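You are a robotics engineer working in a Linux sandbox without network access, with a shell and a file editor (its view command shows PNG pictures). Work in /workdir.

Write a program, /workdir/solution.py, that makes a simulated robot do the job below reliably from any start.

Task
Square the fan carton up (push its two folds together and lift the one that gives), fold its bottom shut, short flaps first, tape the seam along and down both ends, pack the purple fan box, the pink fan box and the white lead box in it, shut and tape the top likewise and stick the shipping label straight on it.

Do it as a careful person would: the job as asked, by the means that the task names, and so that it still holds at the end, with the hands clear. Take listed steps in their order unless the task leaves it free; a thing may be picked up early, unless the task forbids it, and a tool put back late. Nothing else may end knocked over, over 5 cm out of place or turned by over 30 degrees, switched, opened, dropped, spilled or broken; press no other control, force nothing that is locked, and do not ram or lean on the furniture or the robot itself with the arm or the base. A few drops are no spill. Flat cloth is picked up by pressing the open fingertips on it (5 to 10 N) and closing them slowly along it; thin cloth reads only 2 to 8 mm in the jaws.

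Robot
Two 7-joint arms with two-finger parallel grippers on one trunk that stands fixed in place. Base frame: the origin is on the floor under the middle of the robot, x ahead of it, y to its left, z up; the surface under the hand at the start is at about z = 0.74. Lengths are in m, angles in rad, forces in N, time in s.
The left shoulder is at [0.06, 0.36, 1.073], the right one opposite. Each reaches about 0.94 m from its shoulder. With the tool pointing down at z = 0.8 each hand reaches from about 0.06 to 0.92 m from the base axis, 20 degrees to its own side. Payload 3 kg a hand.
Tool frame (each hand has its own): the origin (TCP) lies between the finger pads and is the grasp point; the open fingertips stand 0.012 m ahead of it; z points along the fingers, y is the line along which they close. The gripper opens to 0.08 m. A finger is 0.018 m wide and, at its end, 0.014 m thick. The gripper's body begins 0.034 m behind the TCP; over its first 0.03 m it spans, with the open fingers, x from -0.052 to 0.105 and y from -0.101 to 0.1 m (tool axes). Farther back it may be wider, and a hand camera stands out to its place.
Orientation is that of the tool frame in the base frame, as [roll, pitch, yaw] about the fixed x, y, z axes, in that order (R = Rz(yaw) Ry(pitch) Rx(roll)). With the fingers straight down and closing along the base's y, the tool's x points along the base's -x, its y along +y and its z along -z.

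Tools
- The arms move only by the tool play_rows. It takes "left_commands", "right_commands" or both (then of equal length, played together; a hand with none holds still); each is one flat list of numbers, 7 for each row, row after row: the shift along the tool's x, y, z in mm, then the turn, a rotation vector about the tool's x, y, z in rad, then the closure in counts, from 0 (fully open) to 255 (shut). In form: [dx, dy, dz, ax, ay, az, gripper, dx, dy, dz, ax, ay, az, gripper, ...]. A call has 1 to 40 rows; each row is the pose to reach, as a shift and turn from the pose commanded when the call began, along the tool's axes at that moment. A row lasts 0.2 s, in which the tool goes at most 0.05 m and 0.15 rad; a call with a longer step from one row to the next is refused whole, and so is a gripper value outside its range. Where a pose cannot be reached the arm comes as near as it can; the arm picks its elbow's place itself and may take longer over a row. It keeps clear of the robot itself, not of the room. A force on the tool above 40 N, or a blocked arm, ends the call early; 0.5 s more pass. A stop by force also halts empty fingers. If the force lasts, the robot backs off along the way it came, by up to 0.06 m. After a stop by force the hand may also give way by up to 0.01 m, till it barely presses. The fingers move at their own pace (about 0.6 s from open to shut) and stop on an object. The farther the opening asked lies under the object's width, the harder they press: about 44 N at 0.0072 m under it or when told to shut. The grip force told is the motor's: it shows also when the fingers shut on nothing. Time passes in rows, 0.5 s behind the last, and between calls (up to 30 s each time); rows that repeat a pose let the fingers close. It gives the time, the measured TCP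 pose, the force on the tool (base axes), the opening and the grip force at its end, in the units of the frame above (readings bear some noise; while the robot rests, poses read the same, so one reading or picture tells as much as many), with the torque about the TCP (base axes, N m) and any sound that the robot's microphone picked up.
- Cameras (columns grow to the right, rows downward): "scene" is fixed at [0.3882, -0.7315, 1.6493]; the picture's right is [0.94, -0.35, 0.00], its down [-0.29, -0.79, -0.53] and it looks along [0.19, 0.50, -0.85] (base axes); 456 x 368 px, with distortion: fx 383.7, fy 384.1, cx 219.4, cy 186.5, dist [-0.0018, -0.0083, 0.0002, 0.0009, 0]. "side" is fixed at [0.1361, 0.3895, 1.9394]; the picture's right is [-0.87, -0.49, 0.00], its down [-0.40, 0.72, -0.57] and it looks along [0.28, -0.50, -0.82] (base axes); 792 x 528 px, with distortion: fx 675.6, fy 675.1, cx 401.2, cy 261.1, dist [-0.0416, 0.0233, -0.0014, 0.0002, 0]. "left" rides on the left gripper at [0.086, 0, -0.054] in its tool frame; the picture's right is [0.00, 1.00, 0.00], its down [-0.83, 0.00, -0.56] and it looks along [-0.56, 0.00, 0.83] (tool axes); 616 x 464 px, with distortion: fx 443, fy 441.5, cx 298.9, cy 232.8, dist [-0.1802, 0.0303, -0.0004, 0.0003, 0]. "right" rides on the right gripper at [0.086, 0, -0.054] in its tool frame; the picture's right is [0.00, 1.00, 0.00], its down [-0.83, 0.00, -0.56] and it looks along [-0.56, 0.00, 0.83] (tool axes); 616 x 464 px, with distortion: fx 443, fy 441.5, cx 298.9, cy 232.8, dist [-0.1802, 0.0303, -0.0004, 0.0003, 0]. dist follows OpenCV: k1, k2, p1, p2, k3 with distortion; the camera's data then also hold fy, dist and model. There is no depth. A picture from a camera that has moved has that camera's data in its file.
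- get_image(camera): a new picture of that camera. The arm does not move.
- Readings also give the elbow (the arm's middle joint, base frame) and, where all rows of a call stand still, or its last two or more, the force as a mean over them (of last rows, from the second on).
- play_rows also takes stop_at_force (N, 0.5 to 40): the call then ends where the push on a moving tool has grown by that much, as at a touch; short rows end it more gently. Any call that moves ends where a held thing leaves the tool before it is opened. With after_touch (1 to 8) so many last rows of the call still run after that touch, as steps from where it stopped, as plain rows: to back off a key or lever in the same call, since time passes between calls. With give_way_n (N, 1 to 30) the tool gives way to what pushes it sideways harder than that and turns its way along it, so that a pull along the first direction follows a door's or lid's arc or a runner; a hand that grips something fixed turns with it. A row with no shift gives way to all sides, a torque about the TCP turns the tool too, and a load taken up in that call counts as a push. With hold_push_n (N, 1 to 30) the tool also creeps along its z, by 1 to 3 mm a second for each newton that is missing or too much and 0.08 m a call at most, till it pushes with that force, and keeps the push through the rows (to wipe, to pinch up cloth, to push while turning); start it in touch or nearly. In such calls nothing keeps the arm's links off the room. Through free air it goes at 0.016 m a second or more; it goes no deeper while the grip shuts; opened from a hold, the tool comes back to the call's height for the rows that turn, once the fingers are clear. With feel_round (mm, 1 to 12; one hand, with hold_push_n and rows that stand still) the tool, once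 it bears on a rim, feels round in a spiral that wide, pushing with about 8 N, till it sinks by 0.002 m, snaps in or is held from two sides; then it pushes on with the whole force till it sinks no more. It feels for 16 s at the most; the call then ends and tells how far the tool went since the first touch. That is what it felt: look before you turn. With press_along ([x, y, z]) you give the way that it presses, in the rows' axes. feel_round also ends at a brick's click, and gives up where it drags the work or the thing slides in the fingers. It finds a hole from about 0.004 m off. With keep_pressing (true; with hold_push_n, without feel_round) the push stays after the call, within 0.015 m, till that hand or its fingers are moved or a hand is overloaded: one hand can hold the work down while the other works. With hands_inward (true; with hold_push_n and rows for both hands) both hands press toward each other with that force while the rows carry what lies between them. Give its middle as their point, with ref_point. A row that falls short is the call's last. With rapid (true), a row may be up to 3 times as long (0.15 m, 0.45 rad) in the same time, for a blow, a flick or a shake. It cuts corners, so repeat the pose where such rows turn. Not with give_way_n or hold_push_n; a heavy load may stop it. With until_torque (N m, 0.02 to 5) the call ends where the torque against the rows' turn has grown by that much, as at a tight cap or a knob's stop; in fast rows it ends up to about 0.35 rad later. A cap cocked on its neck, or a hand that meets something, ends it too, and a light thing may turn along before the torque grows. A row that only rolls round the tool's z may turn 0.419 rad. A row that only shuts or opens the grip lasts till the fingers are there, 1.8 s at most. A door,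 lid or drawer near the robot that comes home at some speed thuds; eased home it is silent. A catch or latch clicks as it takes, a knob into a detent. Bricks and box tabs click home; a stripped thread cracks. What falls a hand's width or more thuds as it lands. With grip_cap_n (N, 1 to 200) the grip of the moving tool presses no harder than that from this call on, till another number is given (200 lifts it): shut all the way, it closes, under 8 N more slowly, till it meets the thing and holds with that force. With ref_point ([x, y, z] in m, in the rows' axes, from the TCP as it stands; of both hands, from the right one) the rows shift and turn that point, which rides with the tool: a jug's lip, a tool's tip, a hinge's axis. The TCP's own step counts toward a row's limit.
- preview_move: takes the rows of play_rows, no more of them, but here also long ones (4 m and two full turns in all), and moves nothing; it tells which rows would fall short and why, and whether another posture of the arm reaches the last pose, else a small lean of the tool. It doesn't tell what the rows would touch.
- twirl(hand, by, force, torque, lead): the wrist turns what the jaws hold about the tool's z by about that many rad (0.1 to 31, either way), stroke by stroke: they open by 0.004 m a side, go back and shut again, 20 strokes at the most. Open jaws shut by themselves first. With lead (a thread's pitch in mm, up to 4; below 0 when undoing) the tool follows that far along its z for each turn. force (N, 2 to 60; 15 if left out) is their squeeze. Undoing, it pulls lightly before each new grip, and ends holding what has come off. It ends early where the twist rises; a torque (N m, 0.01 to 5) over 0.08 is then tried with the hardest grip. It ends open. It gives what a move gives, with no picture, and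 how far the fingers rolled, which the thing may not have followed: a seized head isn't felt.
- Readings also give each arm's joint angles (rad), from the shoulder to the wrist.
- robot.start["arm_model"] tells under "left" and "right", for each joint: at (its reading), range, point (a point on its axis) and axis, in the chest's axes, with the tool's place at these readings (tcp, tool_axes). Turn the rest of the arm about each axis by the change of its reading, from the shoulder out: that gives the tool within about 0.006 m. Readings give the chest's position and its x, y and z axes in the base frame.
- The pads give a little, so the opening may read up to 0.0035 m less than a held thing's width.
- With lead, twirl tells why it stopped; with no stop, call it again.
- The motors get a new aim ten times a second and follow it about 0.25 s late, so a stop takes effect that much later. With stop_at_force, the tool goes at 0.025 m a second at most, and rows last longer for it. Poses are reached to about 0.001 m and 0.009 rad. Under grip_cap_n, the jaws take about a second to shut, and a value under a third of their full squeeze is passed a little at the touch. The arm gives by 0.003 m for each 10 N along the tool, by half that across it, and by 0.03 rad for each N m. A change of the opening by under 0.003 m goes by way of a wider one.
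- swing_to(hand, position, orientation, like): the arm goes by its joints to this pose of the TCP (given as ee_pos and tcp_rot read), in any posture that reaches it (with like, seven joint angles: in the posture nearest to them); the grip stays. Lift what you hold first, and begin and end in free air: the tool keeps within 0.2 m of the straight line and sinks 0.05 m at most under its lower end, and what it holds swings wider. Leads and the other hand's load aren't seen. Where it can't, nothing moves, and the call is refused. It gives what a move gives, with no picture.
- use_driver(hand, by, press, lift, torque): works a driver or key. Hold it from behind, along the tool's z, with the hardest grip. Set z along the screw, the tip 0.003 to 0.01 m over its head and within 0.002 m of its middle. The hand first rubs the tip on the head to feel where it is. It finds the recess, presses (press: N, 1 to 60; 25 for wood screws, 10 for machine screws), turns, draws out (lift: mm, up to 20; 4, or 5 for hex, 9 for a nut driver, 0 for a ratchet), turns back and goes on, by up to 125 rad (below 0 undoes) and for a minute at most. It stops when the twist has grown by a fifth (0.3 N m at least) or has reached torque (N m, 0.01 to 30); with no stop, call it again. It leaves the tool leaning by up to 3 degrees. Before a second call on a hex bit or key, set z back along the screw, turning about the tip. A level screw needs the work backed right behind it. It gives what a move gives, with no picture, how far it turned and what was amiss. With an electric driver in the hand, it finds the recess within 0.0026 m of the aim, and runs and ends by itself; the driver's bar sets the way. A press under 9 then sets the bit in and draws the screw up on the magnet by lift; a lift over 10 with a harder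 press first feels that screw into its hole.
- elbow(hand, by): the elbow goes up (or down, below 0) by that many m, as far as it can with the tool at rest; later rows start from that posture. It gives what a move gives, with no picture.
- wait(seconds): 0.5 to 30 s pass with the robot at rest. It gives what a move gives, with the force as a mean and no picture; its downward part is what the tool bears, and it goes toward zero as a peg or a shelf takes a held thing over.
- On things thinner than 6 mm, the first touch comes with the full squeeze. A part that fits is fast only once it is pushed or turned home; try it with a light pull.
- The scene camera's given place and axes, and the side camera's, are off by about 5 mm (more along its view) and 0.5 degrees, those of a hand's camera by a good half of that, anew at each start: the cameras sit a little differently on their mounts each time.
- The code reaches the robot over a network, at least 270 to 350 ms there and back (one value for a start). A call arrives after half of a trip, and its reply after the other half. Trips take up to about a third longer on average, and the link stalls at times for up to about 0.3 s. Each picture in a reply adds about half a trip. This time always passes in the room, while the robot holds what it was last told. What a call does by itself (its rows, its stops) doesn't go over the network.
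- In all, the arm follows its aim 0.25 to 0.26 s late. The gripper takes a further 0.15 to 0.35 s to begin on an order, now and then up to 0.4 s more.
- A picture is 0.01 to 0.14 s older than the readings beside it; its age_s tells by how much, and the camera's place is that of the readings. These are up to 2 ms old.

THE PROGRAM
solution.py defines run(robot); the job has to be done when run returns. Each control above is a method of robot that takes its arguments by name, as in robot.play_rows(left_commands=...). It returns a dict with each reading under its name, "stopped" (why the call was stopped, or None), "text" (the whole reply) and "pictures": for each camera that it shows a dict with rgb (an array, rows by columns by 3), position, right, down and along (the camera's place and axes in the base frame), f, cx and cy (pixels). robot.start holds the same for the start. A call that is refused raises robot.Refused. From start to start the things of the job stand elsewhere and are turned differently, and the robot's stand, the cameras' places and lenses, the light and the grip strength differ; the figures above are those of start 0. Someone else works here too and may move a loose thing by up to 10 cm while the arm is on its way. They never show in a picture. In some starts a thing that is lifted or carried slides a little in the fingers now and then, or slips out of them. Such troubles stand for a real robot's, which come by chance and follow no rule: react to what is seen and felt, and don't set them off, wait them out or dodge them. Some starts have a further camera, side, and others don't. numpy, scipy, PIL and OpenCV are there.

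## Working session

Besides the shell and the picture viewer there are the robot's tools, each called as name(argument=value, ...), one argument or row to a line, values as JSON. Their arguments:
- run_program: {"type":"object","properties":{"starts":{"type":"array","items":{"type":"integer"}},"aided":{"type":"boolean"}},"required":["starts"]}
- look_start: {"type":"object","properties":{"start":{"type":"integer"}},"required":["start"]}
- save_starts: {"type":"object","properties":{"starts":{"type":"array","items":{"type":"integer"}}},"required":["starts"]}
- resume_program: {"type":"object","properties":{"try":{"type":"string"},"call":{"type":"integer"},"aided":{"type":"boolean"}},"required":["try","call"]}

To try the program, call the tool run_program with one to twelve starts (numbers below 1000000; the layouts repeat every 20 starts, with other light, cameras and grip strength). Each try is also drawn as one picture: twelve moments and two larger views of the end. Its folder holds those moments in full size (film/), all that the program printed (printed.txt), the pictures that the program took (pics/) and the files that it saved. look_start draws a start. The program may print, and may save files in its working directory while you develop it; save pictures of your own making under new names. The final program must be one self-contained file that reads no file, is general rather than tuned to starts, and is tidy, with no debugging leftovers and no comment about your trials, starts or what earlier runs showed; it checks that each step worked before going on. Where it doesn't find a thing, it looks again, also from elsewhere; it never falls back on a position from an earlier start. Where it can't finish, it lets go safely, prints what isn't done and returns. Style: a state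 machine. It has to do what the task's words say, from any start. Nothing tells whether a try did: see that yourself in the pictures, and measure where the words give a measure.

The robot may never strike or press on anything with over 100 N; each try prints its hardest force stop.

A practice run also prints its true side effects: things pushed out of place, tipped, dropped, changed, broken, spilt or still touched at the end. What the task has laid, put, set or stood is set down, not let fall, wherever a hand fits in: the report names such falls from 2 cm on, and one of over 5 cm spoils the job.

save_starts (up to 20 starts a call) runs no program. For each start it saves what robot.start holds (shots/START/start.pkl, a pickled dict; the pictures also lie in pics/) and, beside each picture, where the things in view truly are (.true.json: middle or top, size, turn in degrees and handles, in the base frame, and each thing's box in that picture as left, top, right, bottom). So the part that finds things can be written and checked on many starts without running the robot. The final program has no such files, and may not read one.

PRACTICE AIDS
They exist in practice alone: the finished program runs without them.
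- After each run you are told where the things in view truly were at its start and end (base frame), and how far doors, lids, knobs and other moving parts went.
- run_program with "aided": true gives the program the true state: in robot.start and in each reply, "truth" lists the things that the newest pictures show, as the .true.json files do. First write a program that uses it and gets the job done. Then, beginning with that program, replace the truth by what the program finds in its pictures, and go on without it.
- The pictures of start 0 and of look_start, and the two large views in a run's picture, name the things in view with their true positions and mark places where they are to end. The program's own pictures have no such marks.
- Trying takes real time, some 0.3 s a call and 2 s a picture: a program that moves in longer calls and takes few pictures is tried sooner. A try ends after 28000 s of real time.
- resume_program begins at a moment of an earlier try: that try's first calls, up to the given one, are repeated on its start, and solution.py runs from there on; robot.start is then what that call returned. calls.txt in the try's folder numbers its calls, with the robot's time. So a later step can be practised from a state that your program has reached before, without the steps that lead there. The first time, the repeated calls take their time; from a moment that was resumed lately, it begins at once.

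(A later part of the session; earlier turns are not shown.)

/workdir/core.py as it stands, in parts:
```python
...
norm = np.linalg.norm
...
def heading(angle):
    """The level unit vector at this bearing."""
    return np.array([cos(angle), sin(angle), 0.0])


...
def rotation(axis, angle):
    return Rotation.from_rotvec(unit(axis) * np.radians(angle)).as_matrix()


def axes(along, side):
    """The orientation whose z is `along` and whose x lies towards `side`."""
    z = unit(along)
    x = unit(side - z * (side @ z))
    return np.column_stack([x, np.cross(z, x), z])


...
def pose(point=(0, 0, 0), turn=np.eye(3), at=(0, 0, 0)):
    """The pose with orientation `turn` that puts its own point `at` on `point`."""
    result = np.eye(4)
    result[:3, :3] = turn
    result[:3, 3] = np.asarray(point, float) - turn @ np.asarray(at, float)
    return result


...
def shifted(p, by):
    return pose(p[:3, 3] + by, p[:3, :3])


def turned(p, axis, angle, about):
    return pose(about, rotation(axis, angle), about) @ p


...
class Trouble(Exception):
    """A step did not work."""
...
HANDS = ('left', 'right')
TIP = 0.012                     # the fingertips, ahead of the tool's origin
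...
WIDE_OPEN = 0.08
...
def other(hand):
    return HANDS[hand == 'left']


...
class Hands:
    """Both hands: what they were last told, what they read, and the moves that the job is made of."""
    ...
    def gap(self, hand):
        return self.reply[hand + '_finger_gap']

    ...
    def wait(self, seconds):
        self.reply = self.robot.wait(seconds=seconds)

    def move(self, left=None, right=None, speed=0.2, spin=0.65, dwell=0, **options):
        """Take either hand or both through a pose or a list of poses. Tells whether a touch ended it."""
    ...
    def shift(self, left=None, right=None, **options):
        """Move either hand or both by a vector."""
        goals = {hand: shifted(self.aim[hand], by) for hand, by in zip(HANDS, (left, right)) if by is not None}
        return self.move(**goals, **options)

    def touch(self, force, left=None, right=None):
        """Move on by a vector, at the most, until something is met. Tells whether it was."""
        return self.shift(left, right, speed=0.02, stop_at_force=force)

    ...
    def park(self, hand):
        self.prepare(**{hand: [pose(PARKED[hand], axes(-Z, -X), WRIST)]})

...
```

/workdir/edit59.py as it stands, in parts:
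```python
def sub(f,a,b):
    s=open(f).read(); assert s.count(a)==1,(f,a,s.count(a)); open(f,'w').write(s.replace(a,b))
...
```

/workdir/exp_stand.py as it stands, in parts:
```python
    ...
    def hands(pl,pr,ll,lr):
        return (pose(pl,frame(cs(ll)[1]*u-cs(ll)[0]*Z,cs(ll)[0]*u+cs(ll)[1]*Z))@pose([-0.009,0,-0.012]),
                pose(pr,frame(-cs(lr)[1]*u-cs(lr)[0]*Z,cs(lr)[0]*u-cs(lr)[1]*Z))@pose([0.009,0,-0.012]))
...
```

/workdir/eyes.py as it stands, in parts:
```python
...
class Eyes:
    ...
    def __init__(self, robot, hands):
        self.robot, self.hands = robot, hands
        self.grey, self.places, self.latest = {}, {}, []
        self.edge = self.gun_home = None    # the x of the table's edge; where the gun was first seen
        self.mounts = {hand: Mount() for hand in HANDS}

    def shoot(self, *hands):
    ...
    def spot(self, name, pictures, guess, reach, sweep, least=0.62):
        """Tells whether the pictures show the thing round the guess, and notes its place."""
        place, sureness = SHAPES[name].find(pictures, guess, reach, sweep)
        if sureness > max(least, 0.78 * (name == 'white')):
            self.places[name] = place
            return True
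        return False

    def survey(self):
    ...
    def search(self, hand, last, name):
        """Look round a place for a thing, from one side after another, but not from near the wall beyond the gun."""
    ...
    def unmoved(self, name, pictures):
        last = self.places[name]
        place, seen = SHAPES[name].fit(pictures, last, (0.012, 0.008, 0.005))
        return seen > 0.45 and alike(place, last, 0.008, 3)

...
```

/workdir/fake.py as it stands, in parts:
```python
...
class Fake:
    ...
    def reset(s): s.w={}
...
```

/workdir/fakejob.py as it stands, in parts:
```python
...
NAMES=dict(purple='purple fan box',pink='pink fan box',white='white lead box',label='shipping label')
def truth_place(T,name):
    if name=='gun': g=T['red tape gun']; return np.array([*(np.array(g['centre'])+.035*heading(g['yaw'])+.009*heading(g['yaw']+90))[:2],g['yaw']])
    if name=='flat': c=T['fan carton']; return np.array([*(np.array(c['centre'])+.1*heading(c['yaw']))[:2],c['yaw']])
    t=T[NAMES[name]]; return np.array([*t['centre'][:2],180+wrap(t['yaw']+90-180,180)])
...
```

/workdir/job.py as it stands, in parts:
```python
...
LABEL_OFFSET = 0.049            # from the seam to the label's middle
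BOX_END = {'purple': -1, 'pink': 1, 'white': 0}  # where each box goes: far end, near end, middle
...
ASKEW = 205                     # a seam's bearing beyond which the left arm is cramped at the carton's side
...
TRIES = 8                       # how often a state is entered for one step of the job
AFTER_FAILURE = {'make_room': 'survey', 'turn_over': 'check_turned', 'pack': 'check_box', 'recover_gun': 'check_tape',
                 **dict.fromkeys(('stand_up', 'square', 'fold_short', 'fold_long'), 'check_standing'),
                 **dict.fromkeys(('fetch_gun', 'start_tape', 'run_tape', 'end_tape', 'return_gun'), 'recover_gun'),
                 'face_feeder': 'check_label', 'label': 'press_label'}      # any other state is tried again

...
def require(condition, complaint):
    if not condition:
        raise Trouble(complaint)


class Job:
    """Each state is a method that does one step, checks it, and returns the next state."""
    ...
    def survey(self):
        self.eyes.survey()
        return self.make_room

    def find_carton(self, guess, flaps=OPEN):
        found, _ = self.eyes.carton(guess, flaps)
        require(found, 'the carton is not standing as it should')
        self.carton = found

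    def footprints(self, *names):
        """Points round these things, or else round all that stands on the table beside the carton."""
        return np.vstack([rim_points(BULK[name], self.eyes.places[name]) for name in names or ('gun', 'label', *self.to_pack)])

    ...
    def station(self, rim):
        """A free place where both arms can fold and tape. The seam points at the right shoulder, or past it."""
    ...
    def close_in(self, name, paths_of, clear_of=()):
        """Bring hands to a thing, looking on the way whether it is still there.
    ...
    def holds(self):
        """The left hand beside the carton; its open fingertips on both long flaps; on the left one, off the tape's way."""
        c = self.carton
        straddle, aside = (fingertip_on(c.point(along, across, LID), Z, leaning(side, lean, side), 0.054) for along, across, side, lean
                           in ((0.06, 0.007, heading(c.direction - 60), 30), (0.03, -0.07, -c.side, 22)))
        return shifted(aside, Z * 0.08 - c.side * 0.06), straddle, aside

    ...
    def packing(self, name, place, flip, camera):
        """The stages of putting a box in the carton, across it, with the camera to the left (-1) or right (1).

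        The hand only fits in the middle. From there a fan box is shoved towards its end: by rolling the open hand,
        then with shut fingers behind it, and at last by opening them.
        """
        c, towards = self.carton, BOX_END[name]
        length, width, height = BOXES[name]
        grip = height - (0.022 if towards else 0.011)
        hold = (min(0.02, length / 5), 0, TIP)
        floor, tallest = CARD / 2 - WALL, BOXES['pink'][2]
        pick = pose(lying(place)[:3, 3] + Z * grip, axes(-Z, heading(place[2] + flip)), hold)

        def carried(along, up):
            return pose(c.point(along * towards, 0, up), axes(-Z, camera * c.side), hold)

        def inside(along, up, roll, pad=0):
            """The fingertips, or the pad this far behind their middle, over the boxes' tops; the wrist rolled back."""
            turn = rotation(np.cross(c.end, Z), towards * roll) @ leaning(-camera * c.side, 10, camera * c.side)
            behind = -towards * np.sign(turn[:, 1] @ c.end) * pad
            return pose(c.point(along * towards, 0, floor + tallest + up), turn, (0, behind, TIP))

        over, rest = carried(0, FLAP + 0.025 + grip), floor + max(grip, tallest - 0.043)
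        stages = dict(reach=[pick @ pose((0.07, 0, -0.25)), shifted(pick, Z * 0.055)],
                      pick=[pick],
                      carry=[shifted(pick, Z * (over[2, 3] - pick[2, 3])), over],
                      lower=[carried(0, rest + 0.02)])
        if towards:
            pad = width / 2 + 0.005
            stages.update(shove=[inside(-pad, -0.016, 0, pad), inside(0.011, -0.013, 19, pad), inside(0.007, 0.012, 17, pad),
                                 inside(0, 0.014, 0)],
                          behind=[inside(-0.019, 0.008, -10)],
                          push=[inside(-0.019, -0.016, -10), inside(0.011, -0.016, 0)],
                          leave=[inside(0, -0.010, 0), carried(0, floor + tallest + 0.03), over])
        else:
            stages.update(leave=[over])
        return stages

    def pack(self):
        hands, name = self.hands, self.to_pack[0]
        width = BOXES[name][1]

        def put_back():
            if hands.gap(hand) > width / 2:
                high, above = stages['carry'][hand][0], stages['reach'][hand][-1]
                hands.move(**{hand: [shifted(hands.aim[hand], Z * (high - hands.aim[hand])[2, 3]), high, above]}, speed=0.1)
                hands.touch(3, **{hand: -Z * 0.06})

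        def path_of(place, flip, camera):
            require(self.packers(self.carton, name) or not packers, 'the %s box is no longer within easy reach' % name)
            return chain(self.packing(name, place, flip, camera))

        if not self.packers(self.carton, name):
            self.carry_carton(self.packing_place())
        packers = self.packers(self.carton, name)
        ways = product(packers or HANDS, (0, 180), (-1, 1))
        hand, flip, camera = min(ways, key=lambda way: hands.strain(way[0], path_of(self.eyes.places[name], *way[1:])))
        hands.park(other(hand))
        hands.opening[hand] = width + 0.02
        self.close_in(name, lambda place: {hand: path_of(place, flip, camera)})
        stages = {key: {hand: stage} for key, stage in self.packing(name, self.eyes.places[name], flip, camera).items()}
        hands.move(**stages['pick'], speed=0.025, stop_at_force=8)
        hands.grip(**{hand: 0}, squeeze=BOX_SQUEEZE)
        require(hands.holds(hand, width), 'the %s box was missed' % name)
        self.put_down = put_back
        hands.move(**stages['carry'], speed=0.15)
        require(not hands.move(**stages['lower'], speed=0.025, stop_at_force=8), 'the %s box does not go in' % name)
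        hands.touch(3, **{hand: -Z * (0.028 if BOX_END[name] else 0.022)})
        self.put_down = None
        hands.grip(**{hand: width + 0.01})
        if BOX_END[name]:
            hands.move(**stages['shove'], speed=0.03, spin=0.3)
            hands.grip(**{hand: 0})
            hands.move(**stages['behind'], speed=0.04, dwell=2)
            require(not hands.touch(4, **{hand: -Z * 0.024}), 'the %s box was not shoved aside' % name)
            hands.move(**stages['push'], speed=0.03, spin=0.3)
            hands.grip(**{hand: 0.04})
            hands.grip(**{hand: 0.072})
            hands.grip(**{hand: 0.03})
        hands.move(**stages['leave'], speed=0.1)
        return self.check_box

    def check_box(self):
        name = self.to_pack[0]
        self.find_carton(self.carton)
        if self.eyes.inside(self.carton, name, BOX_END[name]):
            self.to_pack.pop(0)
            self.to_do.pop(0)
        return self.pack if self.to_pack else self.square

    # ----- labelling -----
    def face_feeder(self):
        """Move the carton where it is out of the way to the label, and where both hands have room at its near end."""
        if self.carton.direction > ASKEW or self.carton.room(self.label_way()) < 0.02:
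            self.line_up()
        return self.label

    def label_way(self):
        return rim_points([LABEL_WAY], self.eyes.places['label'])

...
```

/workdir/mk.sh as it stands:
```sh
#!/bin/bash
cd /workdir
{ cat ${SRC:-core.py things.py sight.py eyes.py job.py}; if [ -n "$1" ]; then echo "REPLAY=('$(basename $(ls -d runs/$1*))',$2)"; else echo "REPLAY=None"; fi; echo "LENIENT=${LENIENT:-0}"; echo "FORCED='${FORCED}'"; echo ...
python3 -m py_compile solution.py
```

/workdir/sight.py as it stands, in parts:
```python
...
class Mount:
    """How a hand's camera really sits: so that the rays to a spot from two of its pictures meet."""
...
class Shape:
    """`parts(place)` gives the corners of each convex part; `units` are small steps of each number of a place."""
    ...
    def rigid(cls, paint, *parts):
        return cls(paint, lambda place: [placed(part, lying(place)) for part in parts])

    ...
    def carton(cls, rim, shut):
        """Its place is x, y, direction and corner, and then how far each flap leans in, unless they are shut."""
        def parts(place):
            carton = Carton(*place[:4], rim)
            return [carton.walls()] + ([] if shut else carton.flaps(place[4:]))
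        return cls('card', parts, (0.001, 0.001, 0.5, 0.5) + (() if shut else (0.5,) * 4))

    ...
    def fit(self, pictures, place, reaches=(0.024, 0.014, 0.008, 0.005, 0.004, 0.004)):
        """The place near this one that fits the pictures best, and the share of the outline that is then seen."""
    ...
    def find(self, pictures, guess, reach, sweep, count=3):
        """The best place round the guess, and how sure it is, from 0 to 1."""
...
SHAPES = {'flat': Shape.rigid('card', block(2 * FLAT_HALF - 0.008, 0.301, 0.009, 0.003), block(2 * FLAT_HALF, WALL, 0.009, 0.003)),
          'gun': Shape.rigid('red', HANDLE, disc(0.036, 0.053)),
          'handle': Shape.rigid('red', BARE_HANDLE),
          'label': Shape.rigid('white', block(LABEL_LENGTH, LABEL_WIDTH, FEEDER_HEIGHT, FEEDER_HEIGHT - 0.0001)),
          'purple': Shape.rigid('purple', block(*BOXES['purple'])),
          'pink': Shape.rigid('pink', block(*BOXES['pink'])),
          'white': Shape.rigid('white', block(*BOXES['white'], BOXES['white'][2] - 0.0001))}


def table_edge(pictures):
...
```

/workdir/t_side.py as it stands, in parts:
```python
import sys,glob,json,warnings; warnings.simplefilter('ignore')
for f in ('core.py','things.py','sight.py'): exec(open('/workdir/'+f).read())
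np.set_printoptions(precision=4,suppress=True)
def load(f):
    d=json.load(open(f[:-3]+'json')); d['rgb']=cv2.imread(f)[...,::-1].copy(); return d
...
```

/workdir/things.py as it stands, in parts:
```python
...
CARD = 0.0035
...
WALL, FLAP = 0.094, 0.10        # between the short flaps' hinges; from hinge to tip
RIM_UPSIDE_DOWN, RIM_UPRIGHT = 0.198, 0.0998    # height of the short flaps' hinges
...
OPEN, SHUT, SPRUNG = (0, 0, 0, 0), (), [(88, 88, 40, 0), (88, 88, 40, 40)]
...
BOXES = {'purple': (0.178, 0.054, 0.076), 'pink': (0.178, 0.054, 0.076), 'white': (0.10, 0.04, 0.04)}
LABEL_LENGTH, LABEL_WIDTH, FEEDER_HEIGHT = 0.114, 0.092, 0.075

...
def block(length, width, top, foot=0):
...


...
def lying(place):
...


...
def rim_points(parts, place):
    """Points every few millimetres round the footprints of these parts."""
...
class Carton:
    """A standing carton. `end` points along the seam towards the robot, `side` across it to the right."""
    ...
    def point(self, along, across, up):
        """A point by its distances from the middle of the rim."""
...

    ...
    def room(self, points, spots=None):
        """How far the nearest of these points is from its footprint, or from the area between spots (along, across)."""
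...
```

```bash
cd /workdir && cat > edit61.py <<'EOF'
from edit59 import sub
sub('things.py',"""LABEL_LENGTH, LABEL_WIDTH, FEEDER_HEIGHT =""","""TIPPED_BOX = (0.178, 0.076, 0.054)  # a fan box that lies on its side
LABEL_LENGTH, LABEL_WIDTH, FEEDER_HEIGHT =""")
sub('sight.py',"""BOXES['white'][2] - 0.0001))}
""","""BOXES['white'][2] - 0.0001))}
TIPPED_SHAPES = {name: Shape.rigid(name, block(*TIPPED_BOX)) for name in ('purple', 'pink')}
""")
sub('eyes.py',"""        self.mounts = {hand: Mount() for hand in HANDS}
""","""        self.lost, self.tipped = set(), {}  # the boxes that have got away; whether each thing lies on its side
        self.mounts = {hand: Mount() for hand in HANDS}
""")
sub('eyes.py',"""        place, sureness = SHAPES[name].find(pictures, guess, reach, sweep)
        if sureness > max(least, 0.78 * (name == 'white')):
            self.places[name] = place
            return True
        return False
""","""        fits = [(*SHAPES[name].find(pictures, guess, reach, sweep), False)]
        if name in self.lost and name in TIPPED_SHAPES:
            fits.append((*TIPPED_SHAPES[name].find(pictures, guess, reach, sweep), True))
        place, sureness, tipped = max(fits, key=lambda fit: fit[1])
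        if sureness > max(least, 0.78 * (name == 'white')):
            self.places[name], self.tipped[name] = place, tipped
            return True
        return False

    def size(self, name):
        \"\"\"The length, width and height of a box, as it lies.\"\"\"
        return TIPPED_BOX if self.tipped[name] else BOXES[name]
""")
sub('eyes.py',"""        place, seen = SHAPES[name].fit(pictures, last, (0.012, 0.008, 0.005))""","""        place, seen = (TIPPED_SHAPES if self.tipped[name] else SHAPES)[name].fit(pictures, last, (0.012, 0.008, 0.005))""")
sub('eyes.py',"""        length, width, height = BOXES[name]
        top =""","""        length, width, height = self.size(name)
        top =""")

sub('job.py',"""'pack': 'check_box', 'recover_gun': 'check_tape',
""","""'pack': 'check_box', 'find_box': 'pack',
""")
sub('job.py',"""                 'face_feeder': 'check_label', 'label': 'press_label'}      # any other state is tried again""",
"""                 'recover_gun': 'check_tape', 'face_feeder': 'check_label', 'label': 'press_label'}     # others are tried again""")
sub('job.py',"""        The hand only fits in the middle. From there a fan box is shoved towards its end: by rolling the open hand,
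        then with shut fingers behind it, and at last by opening them.
        \"\"\"
        c, towards = self.carton, BOX_END[name]
        length, width, height = BOXES[name]
        grip = height - (0.022 if towards else 0.011)
        hold = (min(0.02, length / 5), 0, TIP)
        floor, tallest = CARD / 2 - WALL, BOXES['pink'][2]
        pick = pose(lying(place)[:3, 3] + Z * grip, axes(-Z, heading(place[2] + flip)), hold)
""","""        A box on its side barely fits the jaws, so one pad goes down first and nudges it into place.
        In the carton the hand only fits in the middle. From there a fan box is shoved towards its end:
        by rolling the open hand, then with shut fingers behind it, and at last by opening them.
        \"\"\"
        c, towards, tipped = self.carton, BOX_END[name], self.eyes.tipped[name]
        length, width, height = self.eyes.size(name)
        floor, tallest = CARD / 2 - WALL, BOXES['pink'][2]
        grip = height - np.interp(height, [BOXES['white'][2], tallest], [0.011, 0.022])
        hold = (min(0.02, length / 5), 0, TIP)
        pick = pose(lying(place)[:3, 3] + Z * grip, axes(-Z, heading(place[2] + flip)), hold) @ pose(Y * 0.005 * tipped)

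        def nudging(off, up, roll):
            pad = np.array([0, -WIDE_OPEN / 2, TIP])
            return pick @ pose(pad - (0, off, up), rotation(X, -roll), pad)
""")
sub('job.py',"""over the boxes' tops; the wrist rolled back.\"\"\"""","""over the box's top; the wrist rolled back.\"\"\"""")
sub('job.py',"""floor + tallest + up), turn, (0, behind, TIP))""","""floor + height + up + 0.004 * tipped), turn, (0, behind, TIP))""")
sub('job.py',"""                      pick=[pick],
""","""                      nudge=[nudging(0.011, 0.025, 9), nudging(0.011, 0.008, 9), nudging(0, 0.008, 9), nudging(0, 0.008, 0)] * tipped,
                      pick=[pick],
""")
sub('job.py',"""            stages.update(shove=[inside(-pad, -0.016, 0, pad), inside(0.011, -0.013, 19, pad), inside(0.007, 0.012, 17, pad),
                                 inside(0, 0.014, 0)],
                          behind=[inside(-0.019, 0.008, -10)],
                          push=[inside(-0.019, -0.016, -10), inside(0.011, -0.016, 0)],
""","""            ahead, roll, behind, back_roll = (-0.014, 8, -0.032, -14) if tipped else (0.011, 19, -0.019, -10)
            stages.update(shove=[inside(-pad, -0.016, 0, pad), inside(ahead, -0.013, roll, pad),
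                                 inside(ahead - 0.004, 0.012, roll - 2, pad), inside(0, 0.014, 0)],
                          behind=[inside(behind, 0.008, back_roll)],
                          push=[inside(behind, -0.016, back_roll), inside(0.011, -0.016, 0)],
""")
sub('job.py',"""            pad = width / 2 + 0.005
""","""            pad = min(width + 0.01, WIDE_OPEN) / 2
""")
sub('job.py',"""        hands, name = self.hands, self.to_pack[0]
        width = BOXES[name][1]

        def put_back():
            if hands.gap(hand) > width / 2:
""","""        hands, eyes, name = self.hands, self.eyes, self.to_pack[0]

        def put_back():
            hands.wait(1)
            if hands.holds(hand, width):
""")
sub('job.py',"""                hands.touch(3, **{hand: -Z * 0.06})
""","""                hands.touch(3, **{hand: -Z * 0.06})
            else:
                eyes.places[name] = np.array([*hands.aim[hand][:2, 3], eyes.places[name][2]])
""")
sub('job.py',"""path_of(self.eyes.places[name], *way[1:])))
        hands.park(other(hand))
        hands.opening[hand] = width + 0.02
        self.close_in(name, lambda place: {hand: path_of(place, flip, camera)})
        stages = {key: {hand: stage} for key, stage in self.packing(name, self.eyes.places[name], flip, camera).items()}
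""","""path_of(eyes.places[name], *way[1:])))
        hands.park(other(hand))
        hands.opening[hand] = BOXES[name][1] + 0.02
        self.close_in(name, lambda place: {hand: path_of(place, flip, camera)})
        stages = {key: {hand: stage} for key, stage in self.packing(name, eyes.places[name], flip, camera).items()}
        width = eyes.size(name)[1]
        if eyes.tipped[name]:
            hands.grip(**{hand: WIDE_OPEN})
            require(not hands.move(**stages['nudge'], speed=0.025, spin=0.3, stop_at_force=8), 'no room beside the %s box' % name)
""")
sub('job.py',"""            hands.grip(**{hand: 0.04})
            hands.grip(**{hand: 0.072})
            hands.grip(**{hand: 0.03})
""","""            for share in (0.55, 1, 0.4):
                hands.grip(**{hand: share * (0.18 - 2 * width)})
""")
sub('job.py',"""        if self.eyes.inside(self.carton, name, BOX_END[name]):
            self.to_pack.pop(0)
            self.to_do.pop(0)
        return self.pack if self.to_pack else self.square
""","""        if not self.eyes.inside(self.carton, name, BOX_END[name]):
            return self.find_box
        self.to_pack.pop(0)
        self.to_do.pop(0)
        return self.pack if self.to_pack else self.square

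    def find_box(self):
        \"\"\"Look for a box that did not get into the carton, round where the hand last had it.\"\"\"
        name = self.to_pack[0]
        self.eyes.lost.add(name)
        self.hands.park('right')
        self.eyes.search('left', self.eyes.places[name], name)
        return self.pack
""")
sub('job.py',"""        if self.carton.direction > ASKEW or self.carton.room(self.label_way()) < 0.02:
""","""        c = self.carton
        cramped = norm((c.point(0.24, -LABEL_OFFSET, 0) - self.hands.arms['right'].shoulder)[:2]) < 0.21
        if cramped or c.direction > ASKEW or c.room(self.label_way()) < 0.02:
""")
EOF
python3 edit61.py && cat fakejob.py | cut -c1-240
```

```text
def require(*a): pass
NAMES=dict(purple='purple fan box',pink='pink fan box',white='white lead box',label='shipping label')
def truth_place(T,name):
    if name=='gun': g=T['red tape gun']; return np.array([*(np.array(g['centre'])+.035*heading(g['yaw'])+.009*heading(g['yaw']+90))[:2],g['yaw']])
    if name=='flat': c=T['fan carton']; return np.array([*(np.array(c['centre'])+.1*heading(c['yaw']))[:2],c['yaw']])
    t=T[NAMES[name]]; return np.array([*t['centre'][:2],180+wrap(t['yaw']+90-180,180)])
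Eyes.shoot=lambda s,*h:[None]
def _spot(s,name,*a):
    if sys._getframe(1).f_code.co_name=='check_standing': return False
    if name not in s.places: s.places[name]=truth_place(s.robot.T,name)
    return True
Eyes.spot=_spot; Eyes.unmoved=lambda *a:True
Eyes.handle_widths=lambda s:np.ones(3); Eyes.inside=lambda *a:True; Eyes.label_on=lambda *a:0; Job.rips=lambda s:9
class _P: tape_on=lambda s,p,q:np.ones(len(p),bool)
def _shoot(s,*h): s.latest=[_P()]; return s.latest
Eyes.shoot=_shoot
Shape.find=lambda s,p,g,*a:(np.array(g)*([1,1,1,1]+[0]*(len(g)-4)),1)
seam_of=lambda p,c:c
_prep=Hands.prepare
def prep(s,*a,**k):
    r=s.robot; r.transit=1
    if 'clear_of' in k: r.open=False
    try: _prep(s,*a,**k)
    finally: r.transit=0
    if os.environ.get('V'): print('   ',sys._getframe(1).f_code.co_name,list(k),r.report())
Hands.prepare=prep
Hands.bear=lambda s,*a,**k:0.0
def _feel(s,along,up,lean): s.hands.move(right=s.gun_pose(along,up,lean)); return np.sign(along)*(OUTER_LENGTH+ROLLER)
Job.feel_wall=_feel
_take,_put=Job.take_gun,Job.put_gun
def take(s): r=s.hands.robot; r.skip={'red tape gun'}; _take(s); r.gun=True; r.skip=set()
def put(s,place):
    r=s.hands.robot; r.skip={'red tape gun'}; _put(s,place); r.gun=False; r.skip=set(); r.obs['red tape gun']=(np.array([*place[:2],.769])-.035*heading(place[2])-.009*heading(place[2]+90),*r.obs['red tape gun'][1:])
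Job.take_gun,Job.put_gun=take,put
if os.environ.get('P'):
    _plan=Hands.plan
    def plan(s,*a,**k):
        r=_plan(s,*a,**k); f=sys._getframe(1)
        while not isinstance(f.f_locals.get('self'),Job): f=f.f_back
        print('      plan',f.f_code.co_name,f.f_lineno,{h:(v[1],round(v[2],2)) for h,v in r.items()}); return r
    Hands.plan=plan
def swept(f):
    def g(s,goal,*a):
        if s.carton.rim==goal.rim:
            o=s.footprints(); d=min(s.carton.towards(goal,t).room(o) for t in np.linspace(0,1,15)); s.hands.robot.note('CC',d,'sweep')
        return f(s,goal,*a)
    return g
Job.carry_carton=swept(Job.carry_carton); Job.carry_clamped=swept(Job.carry_clamped)
def one(n):
    global table_edge
    r=Fake(n); j=r.job=Job(r); table_edge=lambda p:r.T['edge']-.006; out='%2d'%n; st=j.survey; info=''; r.open=True
    if os.environ.get('TOP'):
        j.survey(); r.reset(); j.to_pack=[]; j.to_do=j.to_do[-2:]; [r.obs.pop(NAMES[b]) for b in BOXES]; j.carton=j.station(RIM_UPRIGHT); j.find_carton(j.carton); st=j.square; r.reset()
    if os.environ.get('FLIP'):
        j.survey(); j.carton=j.station(RIM_UPRIGHT); j.hands.park('left'); r.reset(); r.open=False; r.skip={'red tape gun'}; o=out
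        for dx,dy,da in((0,0,0),(-.04,-.06,-15)):
            j.eyes.places['handle']=j.eyes.gun_home+(dx-.13,dy,da)
            try: j.topple_gun(); j.flip_gun()
            except Trouble as e: o+=' TROUBLE %s'%e
            o+=' | '+r.report()
        return o
    while st:
        ph=st.__name__; r.skip=set()
        if ph=='pack': ph=j.to_pack[0]; r.obs.pop(NAMES[ph]); r.open=True
        if ph=='label': r.skip={'label feeder'}
        if ph=='stand_up': r.job=None
        try: st=st()
        except Trouble as e: out+='\n     %s TROUBLE %s'%(ph,e); break
        r.job=j
        p='%.2f,%.2f,%d'%tuple(j.carton.place[:3]) if j.carton else ''
        if ph=='start_tape': info+=' L%d'%j.end_lean; continue_=0
        if p not in info[-32:]: info+=' %s:%s'%(ph[:3],p)
        w=r.report()
        if w: out+='\n     %s: %s'%(ph,w)
        if ph==os.environ.get('END') or (os.environ.get('TOP') and ph=='stand_up' and 0): break
    return out[:2]+info+' t=%.0f'%r.time+out[2:]
if __name__=='__main__':
    from multiprocessing import Pool
    if len(sys.argv)==2: print(one(int(sys.argv[1]))); sys.exit()
    with Pool(2) as p:
        for o in p.imap(one,[int(a) for a in sys.argv[1:]] or range(20)): print(o)
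```

```bash
cd /workdir && export OMP_NUM_THREADS=1 OPENBLAS_NUM_THREADS=1 && python3 - <<'EOF'
from edit59 import sub
sub('fakejob.py',"""    if name not in s.places: s.places[name]=truth_place(s.robot.T,name)
""","""    if name not in s.places: s.places[name]=truth_place(s.robot.T,name)
    s.tipped[name]=name in os.environ.get('TIP','')
""")
EOF
(time TIP=purple,pink timeout 560 python3 fake.py 3 5 0 1 2 4) 2>&1 | cut -c1-330; grep -A12 "^ 3" fake_all.txt | cut -c1-300 | head -14; sed -n '/^face_feeder/,$p' runs/060_start403/printed.txt
```

```text
 3 sta:0.46,-0.36,221 squ:0.51,-0.31,202 L-66 tur:0.46,-0.36,180 squ:0.46,-0.29,205 L-66 fac:0.46,-0.21,180 t=1177
     stand_up: lJ 0.066 j5@pla242; lC -0.000 white:h78@pla242
     check_standing: rC 0.002 carton:47@loo32
     fold_short: AA 0.018 l:h/knob@fol347
     fold_short: lC 0.006 label:h53@fol348; AA 0.018 l:h/knob@fol347
 5 sta:0.43,-0.25,221 squ:0.48,-0.18,219 L-66 tur:0.46,-0.22,180 squ:0.40,-0.13,229 L-66 fac:0.46,-0.18,180 t=1182
     fold_short: AA 0.018 l:h/knob@fol347
     purple: rC 0.001 white:h72@pac755
     pink: rC 0.007 carton:11@pac769
     square: rJ 0.074 j4@car294
     fold_short: AA 0.018 l:h/knob@fol347
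     fold_long: lJ 0.050 j7@fol370; AA 0.018 l:wr/f7@fol380
 0 sta:0.52,-0.35,221 squ:0.54,-0.25,196 L-54 tur:0.48,-0.32,180 squ:0.53,-0.26,197 L-54 t=1095
     stand_up: lJ 0.050 j3@sta254
     check_standing: rC 0.004 carton:93@loo32
     purple: rC 0.001 white:h72@pac755
     pink: rC -0.004 carton:12@pac769
 1 sta:0.38,-0.17,221 squ:0.43,-0.06,234 L-66 tur:0.41,-0.12,180 squ:0.37,-0.04,242 L-66 fac:0.41,-0.12,180 t=1216
     fold_short: AA 0.018 l:h/knob@fol347
     fold_long: AA 0.020 l:wr/f7@fol380
     purple: rC 0.003 pink:h27@pac756
     pink: rC 0.001 carton:11@pac769
     square: rJ 0.035 j4@car294
     fold_short: lJ 0.032 j4@fol339; AA 0.018 l:h/knob@fol347
     start_tape: rC 0.002 leaflet:link15@sta504
     label: rC 0.007 wall:h29@lab845
 2 sta:0.53,-0.24,221 squ:0.54,-0.17,200 L-60 tur:0.53,-0.23,180 squ:0.54,-0.14,202 L-66 fac:0.53,-0.14,180 t=1152
     purple: rC 0.008 white:h72@pac755
     pink: lC -0.001 carton:11@pac769
 4 sta:0.43,-0.24,221 squ:0.48,-0.13,214 L-54 tur:0.46,-0.16,180 squ:0.39,-0.04,239 L-66 fac:0.46,-0.12,180 t=1182
     stand_up: lC 0.007 purple:h78@pla242
     purple: rC 0.004 carton:12@pac755
     fold_short: AA 0.018 l:h/knob@fol347
     face_feeder: CC 0.005 sweep@lin658

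real	1m9.193s
user	2m11.445s
sys	0m0.152s
 3 sta:0.46,-0.36,221 squ:0.51,-0.31,202 L-66 tur:0.46,-0.36,180 squ:0.46,-0.29,205 L-66 fac:0.46,-0.21,180 t=1169
     stand_up: lJ 0.066 j5@pla242; lC -0.000 white:h78@pla242
     check_standing: rC 0.002 carton:47@loo31
     fold_short: AA 0.018 l:h/knob@fol347
     fold_short: lC 0.006 label:h53@fol348; AA 0.018 l:h/knob@fol347
 4 sta:0.43,-0.24,221 squ:0.48,-0.13,214 L-54 tur:0.46,-0.16,180 squ:0.39,-0.04,239 L-66 fac:0.46,-0.12,180 t=1175
     stand_up: lC 0.007 purple:h78@pla242
     fold_short: AA 0.018 l:h/knob@fol347
     face_feeder: CC 0.005 sweep@lin658
 5 sta:0.43,-0.25,221 squ:0.48,-0.18,219 L-66 tur:0.46,-0.22,180 squ:0.40,-0.13,229 L-66 fac:0.46,-0.18,180 t=1178
     fold_short: AA 0.018 l:h/knob@fol347
     square: rJ 0.074 j4@car294
     fold_short: AA 0.018 l:h/knob@fol347
face_feeder
label
  label failed: a move was cut short: out of reach
press_label
check_label
All done.
```

```bash
cd /workdir && export OMP_NUM_THREADS=1 OPENBLAS_NUM_THREADS=1 && python3 - <<'EOF'
from edit59 import sub
sub('fakejob.py',"""    if os.environ.get('FLIP'):""","""    if os.environ.get('LAB'):
        j.survey(); j.to_pack=[]; j.to_do=j.to_do[-1:]; [r.obs.pop(NAMES[b]) for b in BOXES]; c=j.station(RIM_UPRIGHT)
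        j.carton=Carton(*(c.place+eval(os.environ['LAB'])),RIM_UPRIGHT); r.open=False; j.find_carton(j.carton,SHUT); st=getattr(j,os.environ.get('ST','face_feeder')); r.reset(); info=' %.3f,%.3f,%d'%tuple(j.carton.place[:3])
    if os.environ.get('FLIP'):""")
EOF
LAB="(0.016,-0.006,-1.5,0)" ST=label P=1 timeout 200 python3 fake.py 3 | cut -c1-250 | tail -12
cat > exp_tip.py <<'EOF'
def experiment(robot):
    """Drops boxes on their sides on the way, then goes on as usual."""
    x,y,_=robot.start['right_ee_pos']
    todo=[['purple'],['pink'],['purple','white'],['pink','white'],['purple','pink']]
    import glob,pickle
    st=[pickle.load(open('/workdir/shots/%d/start.pkl'%n,'rb')) for n in range(20)]
    n=int(np.argmin([norm(np.array(s['right_ee_pos'])-robot.start['right_ee_pos'])+norm(np.array(s['left_ee_pos'])-robot.start['left_ee_pos']) for s in st]))
    todo=todo[n%5]; print('layout',n,todo); del st
    job_of={}
    _init=Job.__init__
    def init(s,r): _init(s,r); job_of[0]=s
    Job.__init__=init
    _move=Hands.move
    def move(s,left=None,right=None,**k):
        j=job_of.get(0)
        if j and j.put_down and j.put_down.__name__=='put_back' and k.get('speed')==0.15 and j.to_pack[0] in todo:
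            name=j.to_pack[0]; todo.remove(name); h='left' if left is not None else 'right'
            l,w,ht=BOXES[name]; pl=j.eyes.places[name]; mid=lying(pl)[:3,3]+Z*ht/2; p0=s.aim[h]
            others=j.footprints('gun','label',*j.to_pack[1:])
            def room(q):
                pts=rim_points([block(l,0.1,0)],q)
                return min(norm(pts[::4,None]-others[::2],axis=2).min(),j.carton.room(pts[::4])-0.03,norm(q[:2]-others,axis=1).min()-0.05,0.035)-0.05*norm((q-pl)[:2])
            q=max((pl+(dx,dy,0) for dx in (-0.02,0,0.03) for dy in np.arange(-0.2,0.21,0.02)),key=room)
            side=np.sign((q[:2]-others[norm(q[:2]-others,axis=1).argmin()])@heading(pl[2]+90)[:2])
            d=np.array([*(q-pl)[:2],0]); t=turned(p0,heading(pl[2]),-side*58,mid)
            _move(s,**{h:[shifted(p0,Z*0.12),shifted(t,Z*0.12+d),shifted(t,Z*(0.075-ht/2)+d)]},speed=0.08,spin=0.5)
            s.grip(**{h:0.08}); _move(s,**{h:shifted(s.aim[h]@pose(-Z*0.05),Z*0.01)},speed=0.2); s.shift(**{h:Z*0.1}); s.grip(**{h:0})
            _move(s,**{h:shifted(p0,Z*0.2+d)})
            raise Trouble('dropped '+name)
        return _move(s,left,right,**k)
    Hands.move=move
    _fb=Job.find_box
    def find_box(s):
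        r=_fb(s); n=s.to_pack[0]; print('   found',n,s.eyes.places[n],s.eyes.tipped[n]); return r
    Job.find_box=find_box
    _cb=Job.check_box
    def check_box(s):
        r=_cb(s)
        if r==s.square: s.to_do=[]; return None
        return r
    Job.check_box=check_box
    _run(robot)
EOF
```

```text
      plan survey 90 {'right': (array([-0.23, -0.39, -0.  ,  2.22, -0.07,  1.61, -0.23]), np.float64(0.0)), 'left': (array([ 0.15, -0.47, -0.  ,  2.34,  0.05,  1.58,  0.14]), np.float64(0.0))}
      plan survey 90 {'right': (array([-0.24, -0.4 , -0.  ,  2.3 , -0.15,  1.22, -1.68]), np.float64(0.0)), 'left': (array([ 0.14, -0.48, -0.  ,  2.41, -0.11,  1.24, -1.22]), np.float64(0.0))}
      plan find_carton 94 {'right': (array([-0.5 , -0.26, -0.  ,  2.09,  0.02,  1.32, -1.99]), np.float64(0.01)), 'left': (array([ 0.16, -0.47, -0.  ,  2.43,  0.13,  1.07, -0.87]), np.float64(0.02))}
      plan label 845 {'right': (array([-0.5 , -0.26, -0.  ,  2.09,  0.  ,  1.31, -0.5 ]), np.float64(0.0))}
      plan close_in 158 {'left': (array([ 0.35, -0.3 , -0.3 ,  2.39, -0.74,  0.13, -0.88]), np.float64(4.12))}
      plan label 856 {'right': (array([-0.84, -0.24,  0.3 ,  1.97,  0.06,  1.86, -3.18]), np.float64(1.9))}
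      plan press_label 867 {'right': (array([-0.5 , -0.23, -0.  ,  1.97,  0.01,  1.86, -3.12]), np.float64(0.01))}
      plan find_carton 94 {'right': (array([-0.5 , -0.26, -0.  ,  2.09,  0.02,  1.32, -1.99]), np.float64(0.01)), 'left': (array([ 0.16, -0.47, -0.  ,  2.43,  0.13,  1.07, -0.87]), np.float64(0.02))}
 3 0.476,-0.296,204 lab:0.48,-0.30,204 t=160
     label: AA -0.005 l:l7/sh@lab859
```

```bash
cd /workdir && EXP=exp_tip.py ./mk.sh
```

```text
(no output)
```

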